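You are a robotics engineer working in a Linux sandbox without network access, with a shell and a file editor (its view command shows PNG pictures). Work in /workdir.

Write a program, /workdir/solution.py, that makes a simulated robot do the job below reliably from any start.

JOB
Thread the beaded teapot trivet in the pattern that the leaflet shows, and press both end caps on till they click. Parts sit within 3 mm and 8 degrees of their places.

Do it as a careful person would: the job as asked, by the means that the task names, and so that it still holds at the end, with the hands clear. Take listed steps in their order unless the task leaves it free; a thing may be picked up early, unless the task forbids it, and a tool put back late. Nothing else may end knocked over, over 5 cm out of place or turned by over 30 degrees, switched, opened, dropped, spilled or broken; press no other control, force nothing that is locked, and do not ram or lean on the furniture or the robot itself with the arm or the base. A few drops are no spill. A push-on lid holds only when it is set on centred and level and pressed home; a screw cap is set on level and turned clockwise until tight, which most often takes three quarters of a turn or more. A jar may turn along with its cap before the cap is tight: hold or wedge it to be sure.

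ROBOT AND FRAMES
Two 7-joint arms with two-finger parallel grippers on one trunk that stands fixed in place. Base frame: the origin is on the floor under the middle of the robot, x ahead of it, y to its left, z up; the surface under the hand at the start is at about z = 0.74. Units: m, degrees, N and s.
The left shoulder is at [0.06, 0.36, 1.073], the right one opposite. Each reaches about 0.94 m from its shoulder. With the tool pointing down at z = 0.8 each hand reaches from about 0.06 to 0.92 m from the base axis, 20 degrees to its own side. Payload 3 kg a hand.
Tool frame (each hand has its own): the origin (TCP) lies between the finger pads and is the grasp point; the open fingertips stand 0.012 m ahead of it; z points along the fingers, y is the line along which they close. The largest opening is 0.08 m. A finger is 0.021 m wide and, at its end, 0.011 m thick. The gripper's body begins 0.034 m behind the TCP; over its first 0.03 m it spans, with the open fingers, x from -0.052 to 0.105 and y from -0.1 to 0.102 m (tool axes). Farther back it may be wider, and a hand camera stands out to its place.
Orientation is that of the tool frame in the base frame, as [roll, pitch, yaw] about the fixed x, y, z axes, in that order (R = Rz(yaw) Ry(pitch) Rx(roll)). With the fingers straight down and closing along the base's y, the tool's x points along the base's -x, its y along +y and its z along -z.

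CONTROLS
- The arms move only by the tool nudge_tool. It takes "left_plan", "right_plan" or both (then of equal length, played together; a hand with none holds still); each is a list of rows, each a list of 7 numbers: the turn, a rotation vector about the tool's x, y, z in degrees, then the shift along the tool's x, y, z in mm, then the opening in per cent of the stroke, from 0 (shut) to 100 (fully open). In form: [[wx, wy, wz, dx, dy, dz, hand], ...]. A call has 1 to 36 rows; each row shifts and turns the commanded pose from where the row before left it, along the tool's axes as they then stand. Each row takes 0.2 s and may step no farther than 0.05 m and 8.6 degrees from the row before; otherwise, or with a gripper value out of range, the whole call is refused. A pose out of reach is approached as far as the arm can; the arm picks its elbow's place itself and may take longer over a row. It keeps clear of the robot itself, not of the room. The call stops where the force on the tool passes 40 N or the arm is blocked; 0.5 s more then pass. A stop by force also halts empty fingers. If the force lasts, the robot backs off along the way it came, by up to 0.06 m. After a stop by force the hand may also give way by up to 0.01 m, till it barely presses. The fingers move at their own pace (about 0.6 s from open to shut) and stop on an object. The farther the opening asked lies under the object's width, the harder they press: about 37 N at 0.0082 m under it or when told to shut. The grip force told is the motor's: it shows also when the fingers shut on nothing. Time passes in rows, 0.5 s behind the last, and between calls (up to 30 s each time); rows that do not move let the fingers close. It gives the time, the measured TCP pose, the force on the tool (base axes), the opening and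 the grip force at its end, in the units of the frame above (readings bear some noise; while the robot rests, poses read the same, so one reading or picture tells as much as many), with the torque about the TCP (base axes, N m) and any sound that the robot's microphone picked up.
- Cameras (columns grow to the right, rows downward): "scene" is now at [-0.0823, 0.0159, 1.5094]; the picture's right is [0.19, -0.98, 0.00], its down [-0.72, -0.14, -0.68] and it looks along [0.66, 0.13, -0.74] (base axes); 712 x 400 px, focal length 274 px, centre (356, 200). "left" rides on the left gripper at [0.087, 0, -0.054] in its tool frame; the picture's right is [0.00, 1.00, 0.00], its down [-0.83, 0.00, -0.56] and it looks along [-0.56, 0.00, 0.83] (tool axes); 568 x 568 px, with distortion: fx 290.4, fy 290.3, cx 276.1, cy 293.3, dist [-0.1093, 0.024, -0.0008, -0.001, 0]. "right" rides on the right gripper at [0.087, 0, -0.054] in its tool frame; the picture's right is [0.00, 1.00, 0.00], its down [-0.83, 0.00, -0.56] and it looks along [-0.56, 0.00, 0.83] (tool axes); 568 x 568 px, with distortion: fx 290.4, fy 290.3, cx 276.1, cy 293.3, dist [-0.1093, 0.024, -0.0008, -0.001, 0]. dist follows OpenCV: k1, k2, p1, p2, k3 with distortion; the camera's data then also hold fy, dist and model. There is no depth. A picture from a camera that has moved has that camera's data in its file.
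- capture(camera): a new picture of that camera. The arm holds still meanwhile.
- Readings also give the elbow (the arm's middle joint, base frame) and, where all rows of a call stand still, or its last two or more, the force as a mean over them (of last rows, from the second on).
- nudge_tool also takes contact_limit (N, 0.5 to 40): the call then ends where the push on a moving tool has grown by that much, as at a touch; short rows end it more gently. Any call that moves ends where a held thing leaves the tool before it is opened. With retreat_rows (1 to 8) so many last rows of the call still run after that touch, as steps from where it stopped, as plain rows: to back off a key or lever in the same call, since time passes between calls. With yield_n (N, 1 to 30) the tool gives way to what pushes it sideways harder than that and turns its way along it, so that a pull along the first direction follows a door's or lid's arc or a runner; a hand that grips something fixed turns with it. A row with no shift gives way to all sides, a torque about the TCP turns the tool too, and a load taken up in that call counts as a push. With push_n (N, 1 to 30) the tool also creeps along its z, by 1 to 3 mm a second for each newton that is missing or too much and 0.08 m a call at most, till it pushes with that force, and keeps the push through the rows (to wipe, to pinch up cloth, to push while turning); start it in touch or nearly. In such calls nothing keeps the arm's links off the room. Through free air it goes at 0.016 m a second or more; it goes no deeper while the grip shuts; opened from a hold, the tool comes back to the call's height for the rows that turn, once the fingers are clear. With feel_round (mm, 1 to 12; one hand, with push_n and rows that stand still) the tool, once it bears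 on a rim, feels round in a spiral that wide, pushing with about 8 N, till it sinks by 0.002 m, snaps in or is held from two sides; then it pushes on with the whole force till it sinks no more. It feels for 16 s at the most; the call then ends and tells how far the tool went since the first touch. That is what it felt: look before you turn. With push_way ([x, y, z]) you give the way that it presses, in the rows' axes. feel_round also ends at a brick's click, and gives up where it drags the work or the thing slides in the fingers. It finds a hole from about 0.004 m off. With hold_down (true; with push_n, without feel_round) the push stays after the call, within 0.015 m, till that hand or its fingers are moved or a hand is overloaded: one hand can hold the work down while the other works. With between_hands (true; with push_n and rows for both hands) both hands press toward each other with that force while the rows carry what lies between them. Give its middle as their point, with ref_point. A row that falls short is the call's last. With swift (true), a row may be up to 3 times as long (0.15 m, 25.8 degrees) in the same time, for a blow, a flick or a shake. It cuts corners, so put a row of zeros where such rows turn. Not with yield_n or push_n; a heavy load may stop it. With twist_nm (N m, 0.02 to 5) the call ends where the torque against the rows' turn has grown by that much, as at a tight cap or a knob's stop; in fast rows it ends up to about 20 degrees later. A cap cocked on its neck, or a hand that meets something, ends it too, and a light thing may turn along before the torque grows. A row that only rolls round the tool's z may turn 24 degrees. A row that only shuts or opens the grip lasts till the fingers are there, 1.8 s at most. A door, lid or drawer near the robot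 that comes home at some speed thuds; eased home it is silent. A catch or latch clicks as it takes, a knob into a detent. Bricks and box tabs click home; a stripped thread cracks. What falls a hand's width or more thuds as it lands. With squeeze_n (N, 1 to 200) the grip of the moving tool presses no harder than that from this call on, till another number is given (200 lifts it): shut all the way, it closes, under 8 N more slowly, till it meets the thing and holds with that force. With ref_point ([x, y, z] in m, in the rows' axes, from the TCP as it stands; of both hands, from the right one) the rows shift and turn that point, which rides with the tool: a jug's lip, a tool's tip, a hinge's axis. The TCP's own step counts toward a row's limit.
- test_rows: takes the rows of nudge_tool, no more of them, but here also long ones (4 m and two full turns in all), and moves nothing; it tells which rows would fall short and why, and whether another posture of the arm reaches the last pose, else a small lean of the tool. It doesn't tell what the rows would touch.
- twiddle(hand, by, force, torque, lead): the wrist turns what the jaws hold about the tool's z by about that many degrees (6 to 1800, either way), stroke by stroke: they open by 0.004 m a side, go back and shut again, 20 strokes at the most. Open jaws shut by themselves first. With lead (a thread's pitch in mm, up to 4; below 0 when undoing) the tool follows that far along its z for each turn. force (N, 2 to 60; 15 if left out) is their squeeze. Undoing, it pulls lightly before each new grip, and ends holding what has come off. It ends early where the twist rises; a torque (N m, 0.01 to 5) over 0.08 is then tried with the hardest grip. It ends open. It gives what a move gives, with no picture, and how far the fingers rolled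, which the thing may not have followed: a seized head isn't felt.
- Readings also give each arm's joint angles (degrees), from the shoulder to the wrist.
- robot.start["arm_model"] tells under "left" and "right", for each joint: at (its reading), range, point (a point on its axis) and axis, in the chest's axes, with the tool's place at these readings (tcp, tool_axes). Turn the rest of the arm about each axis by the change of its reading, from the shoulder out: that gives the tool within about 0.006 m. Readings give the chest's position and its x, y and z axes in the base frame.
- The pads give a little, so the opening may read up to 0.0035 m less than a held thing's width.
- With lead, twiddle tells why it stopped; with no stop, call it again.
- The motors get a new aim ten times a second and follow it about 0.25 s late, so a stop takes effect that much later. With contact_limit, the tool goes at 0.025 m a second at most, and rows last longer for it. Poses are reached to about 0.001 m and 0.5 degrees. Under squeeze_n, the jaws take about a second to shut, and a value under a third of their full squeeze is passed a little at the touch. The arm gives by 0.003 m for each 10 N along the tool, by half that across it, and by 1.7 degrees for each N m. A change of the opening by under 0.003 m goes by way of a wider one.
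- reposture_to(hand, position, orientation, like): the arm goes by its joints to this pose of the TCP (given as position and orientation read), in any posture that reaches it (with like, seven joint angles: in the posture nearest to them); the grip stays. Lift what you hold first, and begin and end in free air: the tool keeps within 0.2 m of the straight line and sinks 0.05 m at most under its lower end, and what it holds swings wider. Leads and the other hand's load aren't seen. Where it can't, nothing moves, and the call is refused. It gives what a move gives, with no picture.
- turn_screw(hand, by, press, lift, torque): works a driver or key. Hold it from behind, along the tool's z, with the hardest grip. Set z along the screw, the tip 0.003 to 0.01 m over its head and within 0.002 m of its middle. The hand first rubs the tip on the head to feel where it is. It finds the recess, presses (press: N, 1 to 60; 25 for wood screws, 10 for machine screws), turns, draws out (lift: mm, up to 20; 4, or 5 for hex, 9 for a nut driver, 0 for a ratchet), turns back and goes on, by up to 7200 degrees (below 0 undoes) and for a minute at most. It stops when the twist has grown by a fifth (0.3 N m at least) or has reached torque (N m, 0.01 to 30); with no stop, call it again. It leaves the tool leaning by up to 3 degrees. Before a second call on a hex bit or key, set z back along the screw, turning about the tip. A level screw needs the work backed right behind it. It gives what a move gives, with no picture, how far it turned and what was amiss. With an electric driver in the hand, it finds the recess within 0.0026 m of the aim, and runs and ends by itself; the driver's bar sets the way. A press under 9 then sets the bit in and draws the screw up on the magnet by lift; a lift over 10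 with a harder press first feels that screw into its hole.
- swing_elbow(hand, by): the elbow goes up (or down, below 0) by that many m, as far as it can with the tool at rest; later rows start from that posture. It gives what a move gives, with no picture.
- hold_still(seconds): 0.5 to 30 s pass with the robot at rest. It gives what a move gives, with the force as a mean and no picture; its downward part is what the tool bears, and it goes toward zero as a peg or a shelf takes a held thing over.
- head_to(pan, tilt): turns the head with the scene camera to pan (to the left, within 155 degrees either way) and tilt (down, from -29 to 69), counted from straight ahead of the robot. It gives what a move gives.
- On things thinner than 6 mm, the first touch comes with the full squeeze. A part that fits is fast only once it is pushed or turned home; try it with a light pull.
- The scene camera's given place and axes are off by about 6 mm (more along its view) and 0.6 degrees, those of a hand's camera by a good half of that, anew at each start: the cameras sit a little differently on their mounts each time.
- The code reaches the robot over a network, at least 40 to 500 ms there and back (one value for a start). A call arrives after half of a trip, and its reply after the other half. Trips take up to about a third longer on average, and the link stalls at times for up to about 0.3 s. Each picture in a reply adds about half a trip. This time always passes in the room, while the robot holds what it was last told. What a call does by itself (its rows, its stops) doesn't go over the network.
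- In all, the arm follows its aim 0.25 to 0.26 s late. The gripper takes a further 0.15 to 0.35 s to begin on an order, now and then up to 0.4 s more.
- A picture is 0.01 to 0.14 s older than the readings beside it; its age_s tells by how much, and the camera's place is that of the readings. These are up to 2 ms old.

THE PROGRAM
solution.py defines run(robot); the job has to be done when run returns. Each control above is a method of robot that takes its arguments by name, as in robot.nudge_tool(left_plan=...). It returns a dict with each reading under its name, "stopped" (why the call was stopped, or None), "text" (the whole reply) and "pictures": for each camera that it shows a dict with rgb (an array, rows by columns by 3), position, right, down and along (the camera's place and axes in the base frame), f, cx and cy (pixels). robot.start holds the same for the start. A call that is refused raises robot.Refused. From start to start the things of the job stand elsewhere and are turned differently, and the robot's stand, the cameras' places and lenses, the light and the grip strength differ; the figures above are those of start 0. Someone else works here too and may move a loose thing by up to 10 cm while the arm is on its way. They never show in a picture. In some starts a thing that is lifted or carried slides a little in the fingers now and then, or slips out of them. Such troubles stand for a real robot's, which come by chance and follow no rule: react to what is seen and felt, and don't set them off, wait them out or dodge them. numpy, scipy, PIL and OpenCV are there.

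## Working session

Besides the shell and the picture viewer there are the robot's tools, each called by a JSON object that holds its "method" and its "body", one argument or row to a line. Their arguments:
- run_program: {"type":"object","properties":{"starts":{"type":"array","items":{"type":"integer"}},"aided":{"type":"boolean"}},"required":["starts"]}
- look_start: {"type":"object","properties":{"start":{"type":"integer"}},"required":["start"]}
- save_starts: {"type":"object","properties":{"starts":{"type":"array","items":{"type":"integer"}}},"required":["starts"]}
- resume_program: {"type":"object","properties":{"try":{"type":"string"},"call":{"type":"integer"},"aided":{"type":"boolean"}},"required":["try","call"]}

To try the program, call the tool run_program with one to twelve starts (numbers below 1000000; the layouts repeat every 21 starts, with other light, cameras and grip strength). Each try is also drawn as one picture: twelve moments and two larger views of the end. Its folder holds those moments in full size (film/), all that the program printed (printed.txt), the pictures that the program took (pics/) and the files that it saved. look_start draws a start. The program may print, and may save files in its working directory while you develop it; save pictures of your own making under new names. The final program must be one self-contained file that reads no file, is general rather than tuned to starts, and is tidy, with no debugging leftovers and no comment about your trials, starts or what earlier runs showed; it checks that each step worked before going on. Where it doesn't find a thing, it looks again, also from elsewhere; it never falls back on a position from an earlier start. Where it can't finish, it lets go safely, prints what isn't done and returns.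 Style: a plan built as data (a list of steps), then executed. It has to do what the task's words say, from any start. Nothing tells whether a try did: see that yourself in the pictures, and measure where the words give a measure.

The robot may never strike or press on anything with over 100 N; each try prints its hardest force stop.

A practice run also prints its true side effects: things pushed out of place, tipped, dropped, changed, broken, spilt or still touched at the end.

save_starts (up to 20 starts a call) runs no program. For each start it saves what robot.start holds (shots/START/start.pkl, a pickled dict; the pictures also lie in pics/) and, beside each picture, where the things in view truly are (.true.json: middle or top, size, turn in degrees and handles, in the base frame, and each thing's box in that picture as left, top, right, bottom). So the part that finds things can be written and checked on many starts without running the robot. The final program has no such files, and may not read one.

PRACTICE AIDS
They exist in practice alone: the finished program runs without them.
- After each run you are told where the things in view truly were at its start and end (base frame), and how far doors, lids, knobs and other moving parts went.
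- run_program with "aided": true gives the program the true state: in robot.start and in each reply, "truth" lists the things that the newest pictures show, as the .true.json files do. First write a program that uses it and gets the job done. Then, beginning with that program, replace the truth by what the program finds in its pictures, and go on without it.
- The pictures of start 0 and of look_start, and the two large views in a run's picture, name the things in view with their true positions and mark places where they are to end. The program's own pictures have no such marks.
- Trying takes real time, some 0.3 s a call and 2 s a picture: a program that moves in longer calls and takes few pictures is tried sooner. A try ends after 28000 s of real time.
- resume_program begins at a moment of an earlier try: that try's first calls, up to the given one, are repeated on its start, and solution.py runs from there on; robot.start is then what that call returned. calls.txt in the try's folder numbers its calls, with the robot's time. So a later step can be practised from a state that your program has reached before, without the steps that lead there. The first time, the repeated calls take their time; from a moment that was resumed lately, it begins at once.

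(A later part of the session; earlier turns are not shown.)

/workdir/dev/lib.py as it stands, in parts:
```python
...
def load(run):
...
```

```bash
cd /workdir && cat src/e_arm.py src/f_world.py dev/logger.py dev/collect.py dev/lib.py
```

```text
# ---------------------------------------------------------------- arms

UPPER_ARM, FOREARM, FOREARM_SLANT = 0.3266, 0.3927, 12.1
WRIST_BACK, WRIST_OFFSET = 0.207, 0.088
MAX_SPAN = 0.714
STROKE = 0.080
TRAVEL_Z = 0.935


class Trouble(Exception):
    """A step did not work; it may be tried again after a new look."""


class Arm:
    """One arm: what it reaches, how it moves, and what its camera sees."""

    def __init__(self, robot, name):
        self.robot, self.name = robot, name
        self.side = 1.0 if name == "left" else -1.0
        self.reply = robot.start
        self.shoulder = np.add(robot.start["chest position"], robot.start["arm_model"][name]["point"][0])
        self.pose = self.measured(0.0)
        self.opening = min(self.gap, STROKE)
        self.mount = np.zeros(6)
        self.error = self.misreading = np.zeros(3)

    def reading(self, key):
        return self.reply[f"{self.name}_{key}"]

    @property
    def gap(self):
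        return self.reading("finger_gap")

    def measured(self, yaw_near):
        axes = Rotation.from_euler("xyz", self.reading("orientation"), degrees=True).as_matrix()
        return pose_from(self.reading("position"), axes, yaw_near)

    def posture(self, poses):
        """Wrist centre, forearm direction and the wrist's outward direction, with the elbow up."""
        along = tool_axes(poses)[..., 2]
        back = poses[..., :3] - WRIST_BACK * along
        forearm = back - self.shoulder
        for _ in range(4):
            outward = unit(forearm - dot(forearm, along)[..., None] * along)
            wrist = back - WRIST_OFFSET * outward
            line = unit(wrist - self.shoulder)
            span = np.linalg.norm(wrist - self.shoulder, axis=-1, keepdims=True)
            cosine = (span ** 2 + FOREARM ** 2 - UPPER_ARM ** 2) / (2 * span * FOREARM)
            dip = np.arccos(np.clip(cosine, -1, 1)) + np.radians(FOREARM_SLANT)
            forearm = line * np.cos(dip) - unit(UP - line * line[..., 2:]) * np.sin(dip)
        return wrist, forearm, outward

    def reaches(self, poses, spare=0.0, least_bend=17):
        wrist, forearm, outward = self.posture(poses)
        span = np.linalg.norm(wrist - self.shoulder, axis=-1)
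        axes = tool_axes(poses)
        heading = np.degrees(np.arctan2(forearm[..., 1], forearm[..., 0]))
        twist = np.degrees(np.arctan2(-dot(outward, axes[..., 1]), -dot(outward, axes[..., 0])))
        twist += 360 * np.round((poses[..., 3] - heading - twist) / 360)
        bend = angle_between(forearm, axes[..., 2])
        turn = self.side * twist
        return (span < MAX_SPAN - spare) & (span > 0.27) & (bend > least_bend) & (turn > -197) & (turn < 107)

    def send(self, rows, **options):
        self.reply = self.robot.nudge_tool(**{f"{self.name}_plan": rows}, **options)
        return self.reply

    def rows_to(self, goal, step):
        """Rows along a straight line that ease off toward its end."""
        turn = np.linalg.norm(goal[3:] - self.pose[3:]) + 0.3 * np.abs(goal[4:] - self.pose[4:]).sum()
        length = max(np.linalg.norm(goal[:3] - self.pose[:3]) / step, turn / 7.5, 1e-6)
        tail = [share for share in (0.5, 0.2, 0.06) if share < 0.6 * length]
        while sum(tail) > 0.8 * length:
            tail.pop(0)
        count = int(np.ceil(length - sum(tail)))
        shares = np.cumsum([0] + [(length - sum(tail)) / count] * count + tail) / length
        poses = self.pose + shares[:, None] * (goal - self.pose)
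        axes = tool_axes(poses)
        turns = Rotation.from_matrix(axes[:-1].transpose(0, 2, 1) @ axes[1:]).as_rotvec(degrees=True)
        shifts = np.einsum("nij,ni->nj", axes[:-1], np.diff(poses[:, :3], axis=0)) * 1000
        grip = np.full((len(turns), 1), 100 * self.opening / STROKE)
        return np.hstack([turns, shifts, grip]).tolist(), poses[1:]

    def move(self, goal, step=0.04, **options):
        """Moves straight to a pose.  True if it got there, False if it was stopped or fell short."""
        rows, poses = self.rows_to(np.asarray(goal, float), step)
        for first in range(0, len(rows), 36):
            reply = self.send(rows[first:first + 36], **options)
            aim = poses[first:first + 36][-1]
            now = self.measured(aim[3])
            astray = np.linalg.norm(now[:3] - aim[:3]) > 0.012 or np.abs(now[3:] - aim[3:]).max() > 4
            if reply["stopped"] or "out of reach" in reply["text"] or astray:
                self.pose = self.measured((aim[3] + self.pose[3]) / 2)
                return False
            self.pose = aim
        return True

    def set_opening(self, opening):
        self.opening = float(np.clip(opening, 0.0, STROKE))
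        self.send([[0, 0, 0, 0, 0, 0, 100 * self.opening / STROKE]] * 2)

    def look(self):
        """Takes a picture; its camera also tells where the hand truly is."""
        view = View(self.robot.capture(camera=self.name)["pictures"][self.name], self.mount, self.gap)
        self.error = view.tool_place - self.pose[:3]
        self.misreading = view.tool_place - self.reading("position")
        return view

    def true_place(self):
        return self.reading("position") + self.misreading

    def aim(self, pose):
        """What to command for the hand to be at a pose near its last picture."""
        return shifted(pose, -self.error)

    def go(self, goal, step=0.04):
        """Moves through free air, where nothing ought to stop the hand."""
        for _ in range(3):
            if self.move(goal, step):
                return
            if self.reply["stopped"]:
                raise Trouble(f"the {self.name} hand was stopped: {self.reply['stopped']}")
        raise Trouble(f"the {self.name} hand did not get there")

    def rise(self, height=TRAVEL_Z):
        if self.pose[2] < height - 0.002:
            self.go(at_height(self.pose, height), 0.03)

    def travel(self, goal, height=TRAVEL_Z):
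        """Goes up, across above the trivet, and down to a pose; by way of a nearer place if the reach asks it."""
        self.rise(height)
        above = at_height(goal, max(goal[2], height))
        path = self.pose + np.linspace(0.05, 0.95, 19)[:, None] * (above - self.pose)
        if not self.reaches(path, spare=-0.002, least_bend=5).all():
            near = self.shoulder + unit((above[:3] - self.shoulder) * [1, 1, 0]) * 0.58
            near[2] = max(above[2], self.pose[2])
            for pose in (self.pose, above):
                self.go(np.array([*near, np.clip(pose[3] * self.side, -180, 60) * self.side, 0, 0]))
        self.go(above)
        if above[2] > goal[2]:
            self.go(goal, 0.03)

    def viewpoint(self, target, yaw, pitch, distance, lowest=TRAVEL_Z):
        """A pose within reach from which the camera has the target in the clear part of its picture."""
        pose = np.array([0, 0, 0, yaw, pitch, 0], float)
        sight = CAMERA_PLACE + distance * np.array([-0.37, 0.0, 0.93])
        pose[:3] = target - tool_axes(pose) @ sight
        pose[2] = max(pose[2], lowest)
        inward = unit((self.shoulder - pose[:3]) * [1, 1, 0])
        for pull in np.arange(0.0, 0.3, 0.01):
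            if self.reaches(shifted(pose, pull * inward), spare=0.01):
                return shifted(pose, pull * inward)
        return None

    def park(self):
        rest = np.array([0.40, self.side * 0.44, 1.04, 0, 0, 0])
        if np.linalg.norm(self.pose[:3] - rest[:3]) > 0.02:
            self.travel(rest)
# ---------------------------------------------------------------- what is where


@dataclass(eq=False)
class Part:
    """A loose part.  The last of its axes runs through its hole; a bar's first runs along it."""
    kind: Kind
    centre: np.ndarray
    axes: np.ndarray = field(default_factory=lambda: np.eye(3))
    evidence: list = field(default_factory=list)
    last_view: View = None
    inspected: bool = False

    @property
    def tilt(self):
        return angle_between(self.axes[:, 2], UP)

    @property
    def trust(self):
        if self.kind.shape == "bar":
            return 3.0
        return sum(4 * (s.support - 0.7) * min(2 * blob_score(s.view, s.kind, s.point), 1) for s in self.evidence)

    def set_axis(self, axis):
        self.axes = np.column_stack([*across(axis), axis])

    def spheres(self, margin):
        """The part as spheres [x, y, z, radius]."""
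        if self.kind.shape != "bar":
            return np.array([[*self.centre, self.kind.width / 2 + margin]])
        half = np.array([BAR_LENGTH, self.kind.width, self.kind.height]) / 2 - 0.002
        local = np.array(list(product(np.linspace(-1, 1, 26), np.linspace(-1, 1, 3), (-1, 1)))) * half
        return spheres(self.centre + local @ self.axes.T, 0.0025 + margin)


def spheres(points, radius):
    points = np.asarray(points, float).reshape(-1, 3)
    return np.column_stack([points, np.full(len(points), radius)])


def line(start, end, step=0.004):
    return np.linspace(start, end, int(np.linalg.norm(np.subtract(end, start)) / step) + 2)


def seat_of(step):
    """The height of the middle of the pattern's part at this step, once it is on."""
    kind, rod = PATTERN[step]
    below = [k.height for k, r in PATTERN[:step] if r is None or r == (rod or 0)]
    return BASE_Z + sum(below) + kind.height / 2


class World:
    """The board, the row of rods with what is on it, and the loose parts."""

    def __init__(self, board):
        self.board = board
        self.frame = np.array([*(board + JIG_PLACE), 0.0])
        self.done = 0
        self.parts = []

    def seated(self, step):
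        """The part of a step of the pattern, in its place on the rods."""
        kind, rod = PATTERN[step]
        if rod is None:
            return Part(kind, np.array([*self.frame[:2], seat_of(step)]), bar_axes(row_way(self.frame)))
        return Part(kind, rod_point(self.frame, rod, seat_of(step)))

    def covered(self):
        """Up to what height each rod is filled."""
        return [BASE_Z + sum(k.height for k, r in PATTERN[:self.done] if r in (None, rod)) for rod in range(4)]

    def trivet_box(self):
        low = np.array([self.frame[0] - 0.013, self.frame[1] - 0.078, BASE_Z])
        return np.array([low, [low[0] + 0.026, low[1] + 0.156, max(self.covered()) + 0.001]])

    def wanted(self, kind):
        return sum(k is kind for k, _ in PATTERN[self.done:])

    def loose(self, kind):
        """The parts of a kind that are surely there, the best seen first."""
        parts = sorted((p for p in self.parts if p.kind is kind), key=lambda p: -p.trust)
        return [p for p in parts if p.trust > 0.9][:self.wanted(kind)]

    def all_loose(self):
        return [part for kind in ROUND_KINDS + BAR_KINDS for part in self.loose(kind)]

    def missing(self):
        return [kind for kind in ROUND_KINDS + BAR_KINDS if len(self.loose(kind)) < self.wanted(kind)]

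    def in_jig(self, places):
        return np.all(np.abs(places[..., :2] - self.board - JIG_PLACE) < JIG_HALF + 0.004, axis=-1)

    def taken(self, places):
        """Places where the jig or a bar is, so that no bead or cap can be."""
        taken = self.in_jig(places)
        for bar in (p for p in self.parts if p.kind.shape == "bar"):
            offset = (places - bar.centre) * [1, 1, 0]
            along = offset @ bar.axes[:, 0]
            aside = np.linalg.norm(offset - along[..., None] * bar.axes[:, 0], axis=-1)
            taken = taken | (np.abs(along) < BAR_LENGTH / 2 + 0.004) & (aside < 0.015)
        return taken

    def notice(self, views):
        """Brings the loose parts up to date with new pictures."""
        for kind in BAR_KINDS:
            if self.wanted(kind):
                self.notice_bar(kind, views)
        for view in views:
            self.notice_round_parts(view)

    def notice_round_parts(self, view):
        for sighting in find_round_parts(view, self.board, self.taken):
            near = [p for p in self.parts if p.kind is sighting.kind and sighting.miss(p.centre) < 0.012]
            part = min(near, key=lambda p: sighting.miss(p.centre), default=None)
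            if part is None:
                part = Part(sighting.kind, sighting.point)
                self.parts.append(part)
            elif part.last_view is view:
                continue
            elif sighting.miss(part.centre) > 0.003:
                if sighting.support < 0.85:
                    continue
                part.evidence, part.inspected = [], False
            part.evidence = part.evidence[-5:] + [sighting]
            part.centre, part.last_view = locate(part.evidence, self.board), view
        for part in [p for p in self.parts if p.kind.shape != "bar" and p.last_view is not view]:
            if self.in_plain_sight(view, part, part.centre) and blob_score(view, part.kind, part.centre) < 0.15:
                self.parts.remove(part)

    def in_plain_sight(self, view, part, point):
        """Whether nothing that is known hides a point of a part from a camera."""
        ray, distance = unit(point - view.place), np.linalg.norm(point - view.place)
        others = self.standing([p for p in self.parts if p is not part], self.done)
        offsets = others[:, :3] - view.place
        hides = (np.linalg.norm(np.cross(offsets, ray), axis=1) < others[:, 3] + 0.002) & (offsets @ ray < distance)
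        return distance < 0.33 and ray[2] < -0.5 and not hides.any() and view.sees(point + circle(ray, 8) * 0.012).all()

    def notice_bar(self, kind, views):
        known = next((p for p in self.parts if p.kind is kind), None)
        leeway = np.array([0.01, 0.01, 0.002, 2.0, 8.0])

        def confirmed(centre, axes, slack):
            holes = [hole for view in views if np.linalg.norm(view.place - centre) < 0.36
                     for hole in sight_holes(view, kind, centre, axes, slack)]
            level = bar_axes(unit(axes[:, 0] * [1, 1, 0]))
            resting = np.array([*centre[:2], BOARD_Z + kind.height / 2 if centre[2] > BOARD_Z else centre[2]])
            return fit_bar(kind, resting, level, holes, leeway) if holes else (centre, axes, [])

        def count(holes):
            return len({number for number, _, _ in holes})

        if known is not None and known.tilt < 30:
            centre, axes, holes = confirmed(known.centre, known.axes, 0.004)
            expected = sum(any(self.in_plain_sight(view, known, mouth) for view in views)
                           for mouth in hole_mouths(kind, known.centre, known.axes))
            if count(holes) >= max(2, expected):
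                known.centre, known.axes, known.last_view = centre, axes, views[-1]
                return
            if expected < 2:
                return
        guesses = [guess for view in views if (guess := find_bar(view, kind, self.board, self.in_jig))]
        fits = [confirmed(centre, axes, 0.006) for centre, axes in guesses]
        centre, axes, holes = max(fits, key=lambda fit: len(fit[2]), default=(None, None, []))
        if count(holes) >= 3:
            self.parts = [p for p in self.parts if p is not known] + [Part(kind, centre, axes, last_view=views[-1])]
        elif known is not None and known.tilt < 30:
            self.parts.remove(known)

    def standing(self, parts, steps):
        """The rods, the pattern's first steps on them, and loose parts, as spheres with a safety margin."""
        rods = [spheres(line(rod_point(self.frame, rod, BASE_Z), rod_point(self.frame, rod, tip - 0.002), 0.005), 0.0055)
                for rod, tip in enumerate(ROD_TIPS)]
        return np.concatenate(rods + [self.seated(step).spheres(0.002) for step in range(steps)]
                              + [part.spheres(0.001) for part in parts])

    def fixtures(self):
        """The jig and the pegs as spheres."""
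        middle = self.board + JIG_PLACE
        jig = [[*(middle + (JIG_HALF - 0.002) * (u, v)), JIG_Z - 0.002]
               for u, v in product(np.linspace(-1, 1, 7), np.linspace(-1, 1, 29))]
        pegs = [[*(self.board + peg), BOARD_Z + 0.003] for peg in PEGS]
        return np.concatenate([spheres(jig, 0.0035), spheres(pegs, 0.0045)])

    def surroundings(self):
        """The ropes and the board's edges as spheres."""
        x, y = self.board
        ropes = [spheres(line([x + dx, y + start, TABLE_Z + 0.0078], [x + dx, y + end, TABLE_Z + 0.0078]), radius)
                 for dx, start, end, radius in ROPES]
        corners = [[*(self.board + BOARD_HALF * sign), BOARD_Z] for sign in ((-1, -1), (1, -1), (1, 1), (-1, 1))]
        return np.concatenate(ropes + [spheres(line(a, b, 0.006), 0.0005) for a, b in zip(corners, corners[1:])])

    def obstacles(self, without, finished=False):
        """All that a hand must keep clear of; with the trivet as it is now, or as it will be."""
        others = [part for part in self.all_loose() if part is not without]
        steps = len(PATTERN) - 1 if finished else self.done
        return np.concatenate([self.standing(others, steps), self.fixtures(), self.surroundings()])


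# ---- development only: records every picture with the true state
import pickle as _pickle, traceback as _tb, time as _time
_LOG = []
class _Proxy:
    def __init__(s, r): s._r = r; s.start = r.start; s.Refused = r.Refused; s.n = 0; s.last = r.start
    def __getattr__(s, name):
        f = getattr(s._r, name)
        def call(**kw):
            out = f(**kw); s.n += 1
            pics = out.get('pictures') or {}
            _LOG.append(dict(n=s.n, call=name, kw=kw, out={k: v for k, v in out.items() if k != 'pictures'},
                             pics={c: {k: v for k, v in p.items() if k != 'rgb'} for c, p in pics.items()}))
            return out
        return call
_run = run
_NOTES = open('notes.txt', 'w')
def note(*a):
    with np.printoptions(precision=4, suppress=True, linewidth=200):
        print('[%d]' % _PX.n, *a, file=_NOTES, flush=True)
def run(robot):
    global _PX
    _PX = _Proxy(robot)
    t0 = _time.time()
    try:
        _run(_PX)
    except Exception:
        _tb.print_exc(); note(_tb.format_exc())
    finally:
        _pickle.dump(dict(start={k: v for k, v in robot.start.items()}, log=_LOG), open('log.pkl', 'wb'))
        print('calls', _PX.n, 'pics', sum(len(e['pics']) for e in _LOG), 'real s', round(_time.time() - t0), 'cpu', round(_time.process_time()))

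SURVEY = [(0.02, 0.24, 0, 12, 0.30), (0.0, 0.22, -85, 0, 0.29), (0.0, 0.24, -165, 0, 0.27), (0.0, 0.22, 60, 5, 0.27),
          (0.15, 0.10, -10, -10, 0.24), (-0.08, 0.06, -30, 15, 0.27)]
def run(robot):
    arms = [Arm(robot, 'right'), Arm(robot, 'left')]
    board = find_board([View(p) for p in robot.start['pictures'].values()])
    for a in arms: a.opening = STROKE
    arms[1].move(arms[1].parking())
    for a in arms:
        for dx, dy, yaw, pitch, dist in SURVEY:
            pose = a.viewpoint(np.array([board[0] + dx, board[1] + a.side * dy, BOARD_Z]), a.side * yaw, pitch, dist, 0.96)
            if pose is None: note('no view'); continue
            ok = a.move(pose); a.look(); note(a.name, pose, ok, a.error * 1000, a.reading('joint angles'))
            if not ok: print(a.reply['stopped'], a.reply['text'][:200])
        if a.name == 'left':
            for yaw, pitch in ((-50, 0), (45, 0), (-130, 0)):
                pose = a.viewpoint(np.array([board[0] - 0.03, board[1], 0.84]), yaw, pitch, 0.19, 0.94)
                ok = a.move(pose); a.look(); note(a.name, pose, ok, a.error * 1000, a.reading('joint angles'))
        a.move(a.parking())
import pickle,glob,os,sys,json,time
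import numpy as np,cv2
np.set_printoptions(precision=4,suppress=True,linewidth=200)
def note(*a): pass
for _f in sorted(glob.glob('/workdir/src/*.py')):
    exec(compile(open(_f).read(),_f,'exec'))
def load(run):
    run=run if '/' in run else glob.glob('/workdir/runs/'+run+'*')[0] if not os.path.exists('/workdir/runs/'+run) else '/workdir/runs/'+run
    d=pickle.load(open(run+'/log.pkl','rb')); shots=[]; last=d['start']; truth={}
    files=sorted(glob.glob(run+'/pics/*.png'),key=lambda f:int(os.path.basename(f).split('_')[0]))[3:]
    files=files[len(files)-sum(len(e['pics']) for e in d['log']):]
    for e in d['log']:
        if 'left_position' in e['out']: last=e['out']
        for c,p in e['pics'].items():
            p=dict(p); p['rgb']=cv2.imread(files[len(shots)])[...,::-1].copy()
            shots.append(dict(n=e['n'],cam=c,pic=p,gap=last.get(c+'_finger_gap'),truth=e['out'].get('truth') or [],read=last))
    return d,shots
def all_truth(shots):
    out=[]
    for s in shots:
        for t in s['truth']:
            c=t.get('centre')
            if c is not None and not any(o['name']==t['name'] and np.linalg.norm(np.subtract(o['centre'],c))<0.004 for o in out): out.append(t)
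    return out
def tile(ims,cols,path='/tmp/a.png'):
    ims=list(ims)
    while len(ims)%cols: ims.append(np.zeros_like(ims[0]))
    cv2.imwrite(path,np.vstack([np.hstack(ims[i:i+cols]) for i in range(0,len(ims),cols)])[...,::-1])
def surveyed(run):
    M=pickle.load(open('/workdir/dev/mounts.pkl','rb'))
    d,sh=load(run); board=find_board([View(p) for p in d['start']['pictures'].values()],0.004)
    vs=[]
    for s in sh:
        v=View(s['pic'],M[run,s['cam']]); v.balance(board); v.arm=s['cam']; vs.append(v)
    return d,sh,find_board(vs,0.002),vs
```

```bash
cd /workdir && ls runs runs/009_start0 runs/009_start0/pics | head -80; cat dev/layouts.py; cat dev/base0.py; python3 -c "
import json
d=json.load(open('shots/0/pics/000_scene.true.json'))
print(json.dumps(d)[:3000])"
```

```text
runs:
002_start3
003_start0
004_start0
005_start0
006_start0
007_start0
008_start1
008_start10
008_start12
008_start3
008_start6
009_start0
009_start1
009_start10
009_start12
009_start16
009_start19
009_start3
009_start6

runs/009_start0:
calls.txt
film
film.png
log.pkl
notes.txt
pics
printed.txt
solution.py

runs/009_start0/pics:
000_left.json
000_left.png
000_right.json
000_right.png
000_scene.json
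000_scene.png
003_right.json
003_right.png
006_right.json
006_right.png
008_right.json
008_right.png
011_right.json
011_right.png
013_right.json
013_right.png
016_right.json
016_right.png
020_left.json
020_left.png
022_left.json
022_left.png
025_left.json
025_left.png
028_left.json
028_left.png
030_left.json
030_left.png
033_left.json
033_left.png
035_left.json
035_left.png
038_left.json
038_left.png
041_left.json
041_left.png
import pickle,json,sys
sys.path.insert(0,'dev')
from vis0 import *
res=0.00125
def one(s):
    d=pickle.load(open(f'shots/{s}/start.pkl','rb'))
    T=json.load(open(f'shots/{s}/pics/000_scene.true.json'))['things']
    cy=np.mean([d['left_position'][1],d['right_position'][1]])
    Y,X=np.meshgrid(0.62-np.arange(800)*res,0.97-np.arange(430)*res)
    P=np.stack([X,Y,np.full_like(X,0.76)],-1)
    out=None;best=None
    for c in ('scene','left','right'):
        v=View(d['pictures'][c]); uv=v.project(P); im=v.sample(uv,v.rgb)
        cc=(P-v.p)@v.R
        if c=='scene': out=im; best=np.full(X.shape,9.); continue
        u,w=uv[...,0],uv[...,1]
        ok=(u>0)&(u<567)&(w>0)&(w<490)&(cc[...,2]>0.05)&(np.hypot(cc[...,0],cc[...,1])/cc[...,2]<1.6)
        ok&=~((w>365)&(np.abs(u-288)>95)&(np.abs(u-288)<165+(w-365)*1.2))
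        dist=np.linalg.norm(cc,axis=-1); m=ok&(dist<best)
        out[m]=im[m]; best[m]=dist[m]
    cv2.putText(out,str(s),(5,25),0,0.9,(255,255,0),2)
    return out
for k,rng in enumerate((range(0,8),range(8,14),range(14,20))):
    ims=[one(s) for s in rng]
    cv2.imwrite(f'/tmp/l{k}.png',np.vstack([np.hstack(ims[i:i+2]) for i in range(0,len(ims),2)])[...,::-1])
import numpy as np, cv2, pickle, time
from scipy.spatial.transform import Rotation as Rot

def rpy(o): return Rot.from_euler('xyz', o, degrees=True).as_matrix()
DOWN = np.diag([-1.0, 1.0, -1.0])
def Rz(a): return Rot.from_euler('z', a, degrees=True).as_matrix()
def Ry(a): return Rot.from_euler('y', a, degrees=True).as_matrix()
def Rx(a): return Rot.from_euler('x', a, degrees=True).as_matrix()

class Bot:
    def __init__(s, robot):
        s.r = robot; s.last = robot.start
        s.grip = {h: 100.0*min(1,robot.start[h+'_finger_gap']/0.08) for h in ('left','right')}
        s.cmd = {h: s.pose(h) for h in ('left','right')}
        s.log=[]
    def pose(s, h):
        return np.array(s.last[h+'_position']), rpy(s.last[h+'_orientation'])
    def rows(s, p0, R0, p1, R1, g, step=0.045, turn=8.0):
        rv = Rot.from_matrix(R0.T@R1).as_rotvec()
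        L = max(np.linalg.norm(p1-p0)/step, np.degrees(np.linalg.norm(rv))/turn, 1e-6)
        tail=[t for t in (0.5,0.2,0.06) if t<L*0.6]
        while sum(tail)>0.8*L: tail.pop(0)
        n=int(np.ceil(L-sum(tail)))
        fr=[(L-sum(tail))/n/L]*n+[t/L for t in tail]
        out=[]; R=R0
        for f in fr:
            d = R.T@(p1-p0)*f*1000
            out.append([*np.degrees(rv*f), *d, g])
            R = R@Rot.from_rotvec(rv*f).as_matrix()
        return [[float(v) for v in r] for r in out]
    def go(s, h, p, R, g=None, step=0.045, hold=0, **kw):
        if g is not None: s.grip[h]=g
        p0,R0 = s.cmd[h]
        p=np.array(p,float)
        rows = s.rows(p0,R0,p,R,s.grip[h],step)+[[0,0,0,0,0,0,s.grip[h]]]*hold
        for i in range(0,len(rows),36):
            s.last = s.r.nudge_tool(**{h+'_plan':rows[i:i+36]}, **kw)
        p1,R1=s.pose(h)
        s.cmd[h]=(p,R) if not s.last['stopped'] else (p1,R1)
        print('go',h,np.round(p,4),'err',np.round((p1-p)*1000,1),np.round(np.degrees(Rot.from_matrix(R.T@R1).as_rotvec()),2),(s.last['stopped'] or '')[:40],'t',s.last['time'], 'F',s.last[h+'_contact_force'],'gap',s.last[h+'_finger_gap'],s.last[h+'_gripper_force'])
        return s.last
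    def cap(s, c):
        r = s.r.capture(camera=c)
        pic=r['pictures'][c]
        s.log.append(dict(cam=c,pic=pic,read={k:v for k,v in s.last.items() if k!='pictures'},truth=r.get('truth')))
        return pic
    def save(s):
        pickle.dump(s.log,open('log.pkl','wb'))
{"time_s": 0.0, "things": [{"name": "large red bead", "centre": [0.803, -0.02, 0.763], "size": [0.025, 0.025, 0.022], "yaw": 3.0, "tilt": 0, "foot_top_z": [0.752, 0.774], "box": [402, 161, 409, 168]}, {"name": "large cream bead", "centre": [0.822, -0.098, 0.763], "size": [0.025, 0.025, 0.022], "yaw": 24.0, "tilt": 0, "foot_top_z": [0.752, 0.774], "box": [422, 161, 428, 167]}, {"name": "large cream bead", "centre": [0.725, -0.019, 0.763], "size": [0.025, 0.025, 0.022], "yaw": 94.0, "tilt": 0, "foot_top_z": [0.752, 0.774], "box": [401, 174, 407, 181]}, {"name": "large red bead", "centre": [0.55, 0.198, 0.763], "size": [0.025, 0.025, 0.022], "yaw": -131.0, "tilt": 0, "foot_top_z": [0.752, 0.774], "box": [336, 199, 343, 206]}, {"name": "large black bead", "centre": [0.549, -0.025, 0.763], "size": [0.025, 0.025, 0.022], "yaw": -174.0, "tilt": 0, "foot_top_z": [0.752, 0.774], "box": [398, 208, 405, 215]}, {"name": "large green bead", "centre": [0.547, 0.121, 0.763], "size": [0.025, 0.025, 0.022], "yaw": 129.0, "tilt": 0, "foot_top_z": [0.752, 0.774], "box": [357, 203, 364, 210]}, {"name": "large green bead", "centre": [0.702, -0.077, 0.763], "size": [0.025, 0.025, 0.022], "yaw": 80.0, "tilt": 0, "foot_top_z": [0.752, 0.774], "box": [415, 180, 422, 187]}, {"name": "large black bead", "centre": [0.552, -0.157, 0.763], "size": [0.025, 0.025, 0.022], "yaw": -24.0, "tilt": 0, "foot_top_z": [0.752, 0.774], "box": [437, 213, 444, 220]}, {"name": "large black bead", "centre": [0.654, 0.459, 0.763], "size":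 [0.025, 0.025, 0.022], "yaw": 112.0, "tilt": 0, "foot_top_z": [0.752, 0.774], "box": [278, 171, 285, 177]}, {"name": "large green bead", "centre": [0.857, 0.312, 0.763], "size": [0.025, 0.025, 0.022], "yaw": -44.0, "tilt": 0, "foot_top_z": [0.752, 0.774]}, {"name": "large green bead", "centre": [0.626, 0.509, 0.763], "size": [0.025, 0.025, 0.022], "yaw": 163.0, "tilt": 0, "foot_top_z": [0.752, 0.774], "box": [263, 174, 270, 180]}, {"name": "large black bead", "centre": [0.673, 0.387, 0.763], "size": [0.025, 0.025, 0.022], "yaw": 71.0, "tilt": 0, "foot_top_z": [0.752, 0.774], "box": [297, 170, 304, 176]}, {"name": "large red bead", "centre": [0.552, -0.074, 0.763], "size": [0.025, 0.025, 0.022], "yaw": -139.0, "tilt": 2, "foot_top_z": [0.752, 0.775], "box": [412, 210, 419, 217]}, {"name": "large cream bead", "centre": [0.522, 0.265, 0.763], "size": [0.025, 0.025, 0.022], "yaw": -96.0, "tilt": 0, "foot_top_z": [0.752, 0.774], "box": [316, 202, 323, 209]}, {"name": "large cream bead", "centre": [0.551, 0.393, 0.763], "size": [0.025, 0.025, 0.022], "yaw": 155.0, "tilt": 0, "foot_top_z": [0.752, 0.774], "box": [285, 192, 292, 198]}, {"name": "large red bead", "centre": [0.759, -0.114, 0.763], "size": [0.025, 0.025, 0.022], "yaw": 21.0, "tilt": 0, "foot_top_z": [0.752, 0.774], "box": [425, 171, 432, 178]}]}
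```

View /workdir/start0/pics/000_left.png

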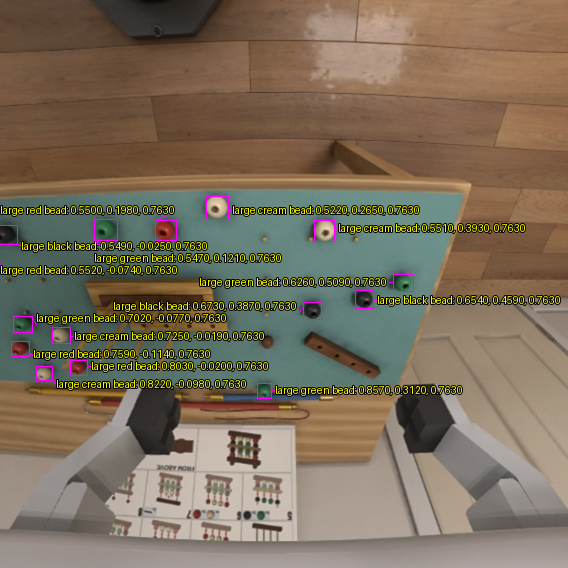

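```bash
cd /workdir && python3 dev/layouts.py; ls /tmp/l*.png
```

```text
/tmp/l0.png
/tmp/l1.png
/tmp/l2.png
```

View /tmp/l0.png

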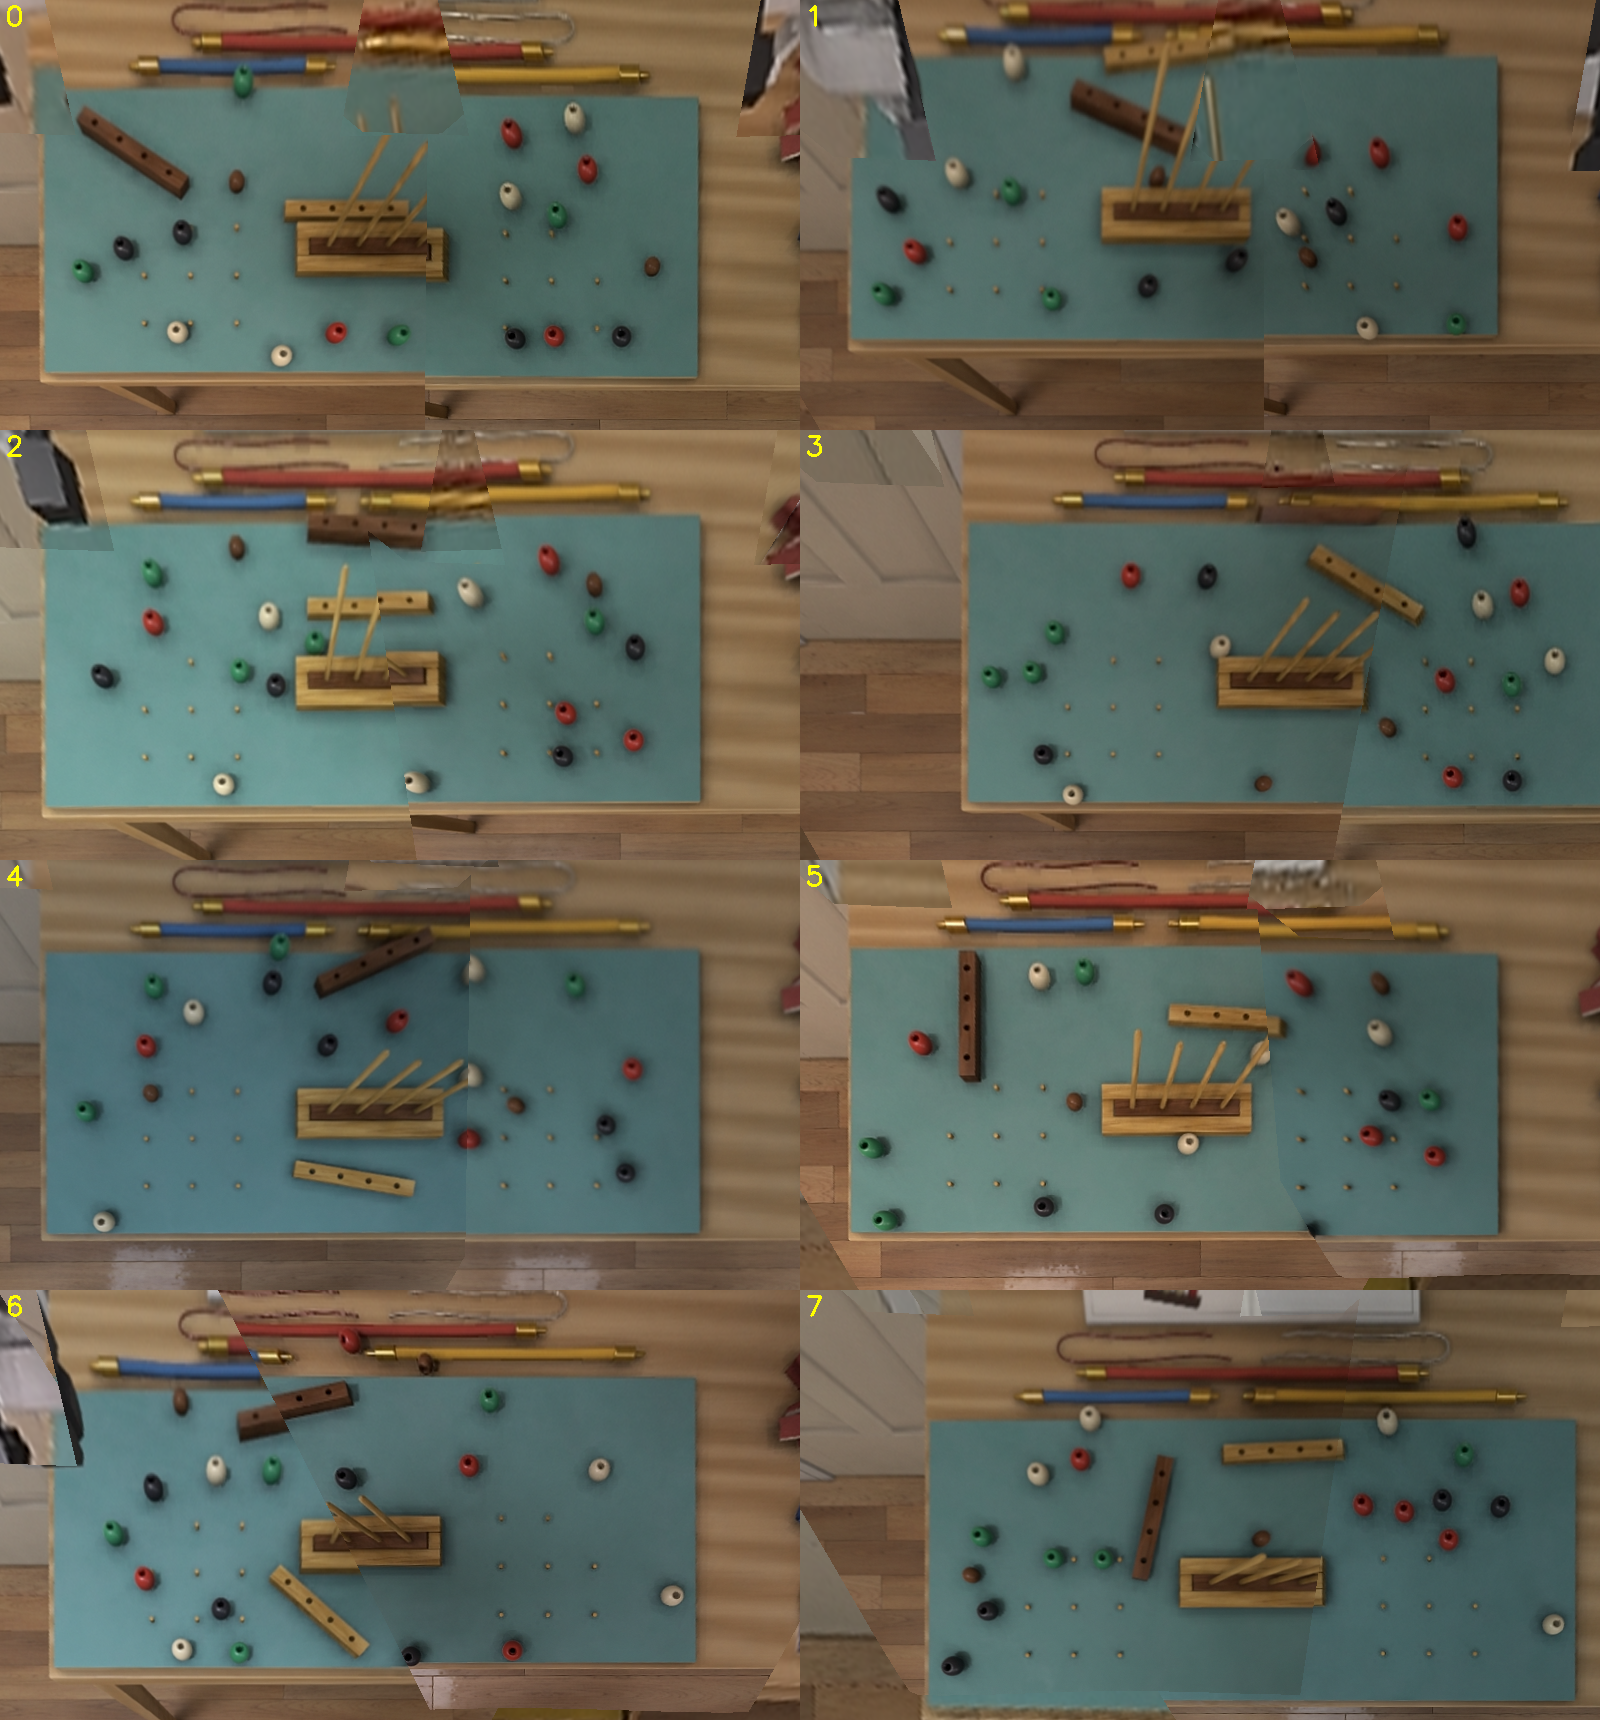

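```bash
cd /workdir && python3 -c "
exec(open('dev/lib.py').read())
W=pickle.load(open('dev/worlds.pkl','rb'))
print(type(W), list(W)[:3])
for k,w in W.items():
    board,frame,parts=w
    print(k,board,frame)
    for n,c,a,t in parts:
        if 'bar' in n or c[2]<0.758 or 'cap' in n: print('   ',n,c,np.round(np.degrees(np.arctan2(a[1,0],a[0,0]))) if 'bar' in n else '',round(t,2))
"; cat runs/009_start0/notes.txt | head -30
```

```text
<class 'dict'> ['runs/009_start0', 'runs/009_start1', 'runs/009_start10']
runs/009_start0 board frame
[3] right [ 0.7333 -0.08    0.9771 -0.     12.      0.    ] True [0.2344 1.2632 1.9934] [18.8, 48.4, 4.9, 57.4, 0.7, 85.5, 22.1]
[5] right [ 0.6882 -0.0802  0.9677 85.      0.      0.    ] True [1.037  0.5519 0.4087] [9.1, 31.2, 18.1, 91.4, -10.8, 59.0, -54.8]
[7] right [  0.7025  -0.0833   0.96   165.       0.       0.    ] True [0.0198 0.5885 0.2923] [-0.9, 36.5, 30.6, 87.9, -20.4, 61.0, -130.4]
[9] right [  0.6922  -0.0637   0.96   -60.       5.       0.    ] True [ 1.2587 -0.7425  0.5788] [27.3, 32.8, -4.1, 88.2, 8.4, 59.8, 79.4]
[11] right [  0.7743   0.0352   0.96    10.     -10.       0.    ] True [ 1.0254 -0.2778  0.5535] [27.3, 54.6, 4.3, 53.3, -7.8, 63.1, 22.6]
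[13] right [ 0.6202  0.1002  0.96   30.     15.      0.    ] True [2.5334 0.1024 0.1802] [32.9, 52.7, 11.0, 52.6, -6.0, 89.7, 11.4]
[16] left [ 0.7333  0.4     0.9771  0.     12.      0.    ] True [ 1.5261 -1.4221 -0.8227] [-0.7, 35.1, -3.2, 79.7, 1.3, 77.3, -4.0]
[18] left [  0.6882   0.4002   0.9677 -85.       0.       0.    ] True [ 0.2773  0.5552 -0.8285] [-12.3, 20.3, 9.3, 107.2, -4.1, 52.8, -85.8]
[20] left [   0.7025    0.4033    0.96   -165.        0.        0.    ] True [ 0.0019 -0.2846 -1.1264] [-22.3, 24.4, 20.6, 103.8, -10.4, 53.7, -162.3]
[22] left [ 0.6922  0.3837  0.96   60.      5.      0.    ] True [ 0.3253  0.4237 -1.9136] [5.6, 22.7, -9.7, 104.2, 9.6, 56.4, 51.0]
[24] left [  0.8093   0.2654   0.96   -10.     -10.       0.    ] True [ 1.2399  0.4639 -0.7153] [4.7, 38.1, 3.2, 82.2, -1.9, 49.8, -2.2]
[26] left [  0.6434   0.2007   0.96   -30.      15.       0.    ] True [ 0.167  0.259 -0.451] [9.7, 24.6, 7.6, 99.1, -6.7, 71.3, -10.0]
[28] left [  0.6707   0.1472   0.9627 -50.       0.       0.    ] True [ 0.2738  0.1722 -0.8737] [8.1, 23.7, 12.4, 103.2, -5.9, 53.7, -27.1]
[30] left [ 0.6718  0.1718  0.9627 45.      0.      0.    ] True [ 1.4568  0.2358 -1.1015] [18.9, 22.3, -1.9, 104.6, 0.8, 53.0, 61.5]
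[32] left [   0.6493    0.1472    0.9627 -130.        0.        0.    ] True [ 1.0438  0.5429 -1.8394] [-2.1, 21.8, 23.8, 107.9, -10.8, 52.4, -103.5]Traceback (most recent call last):
  File "<string>", line 8, in <module>
    for n,c,a,t in parts:
        ^^^^^^^
ValueError: not enough values to unpack (expected 4, got 1)
```

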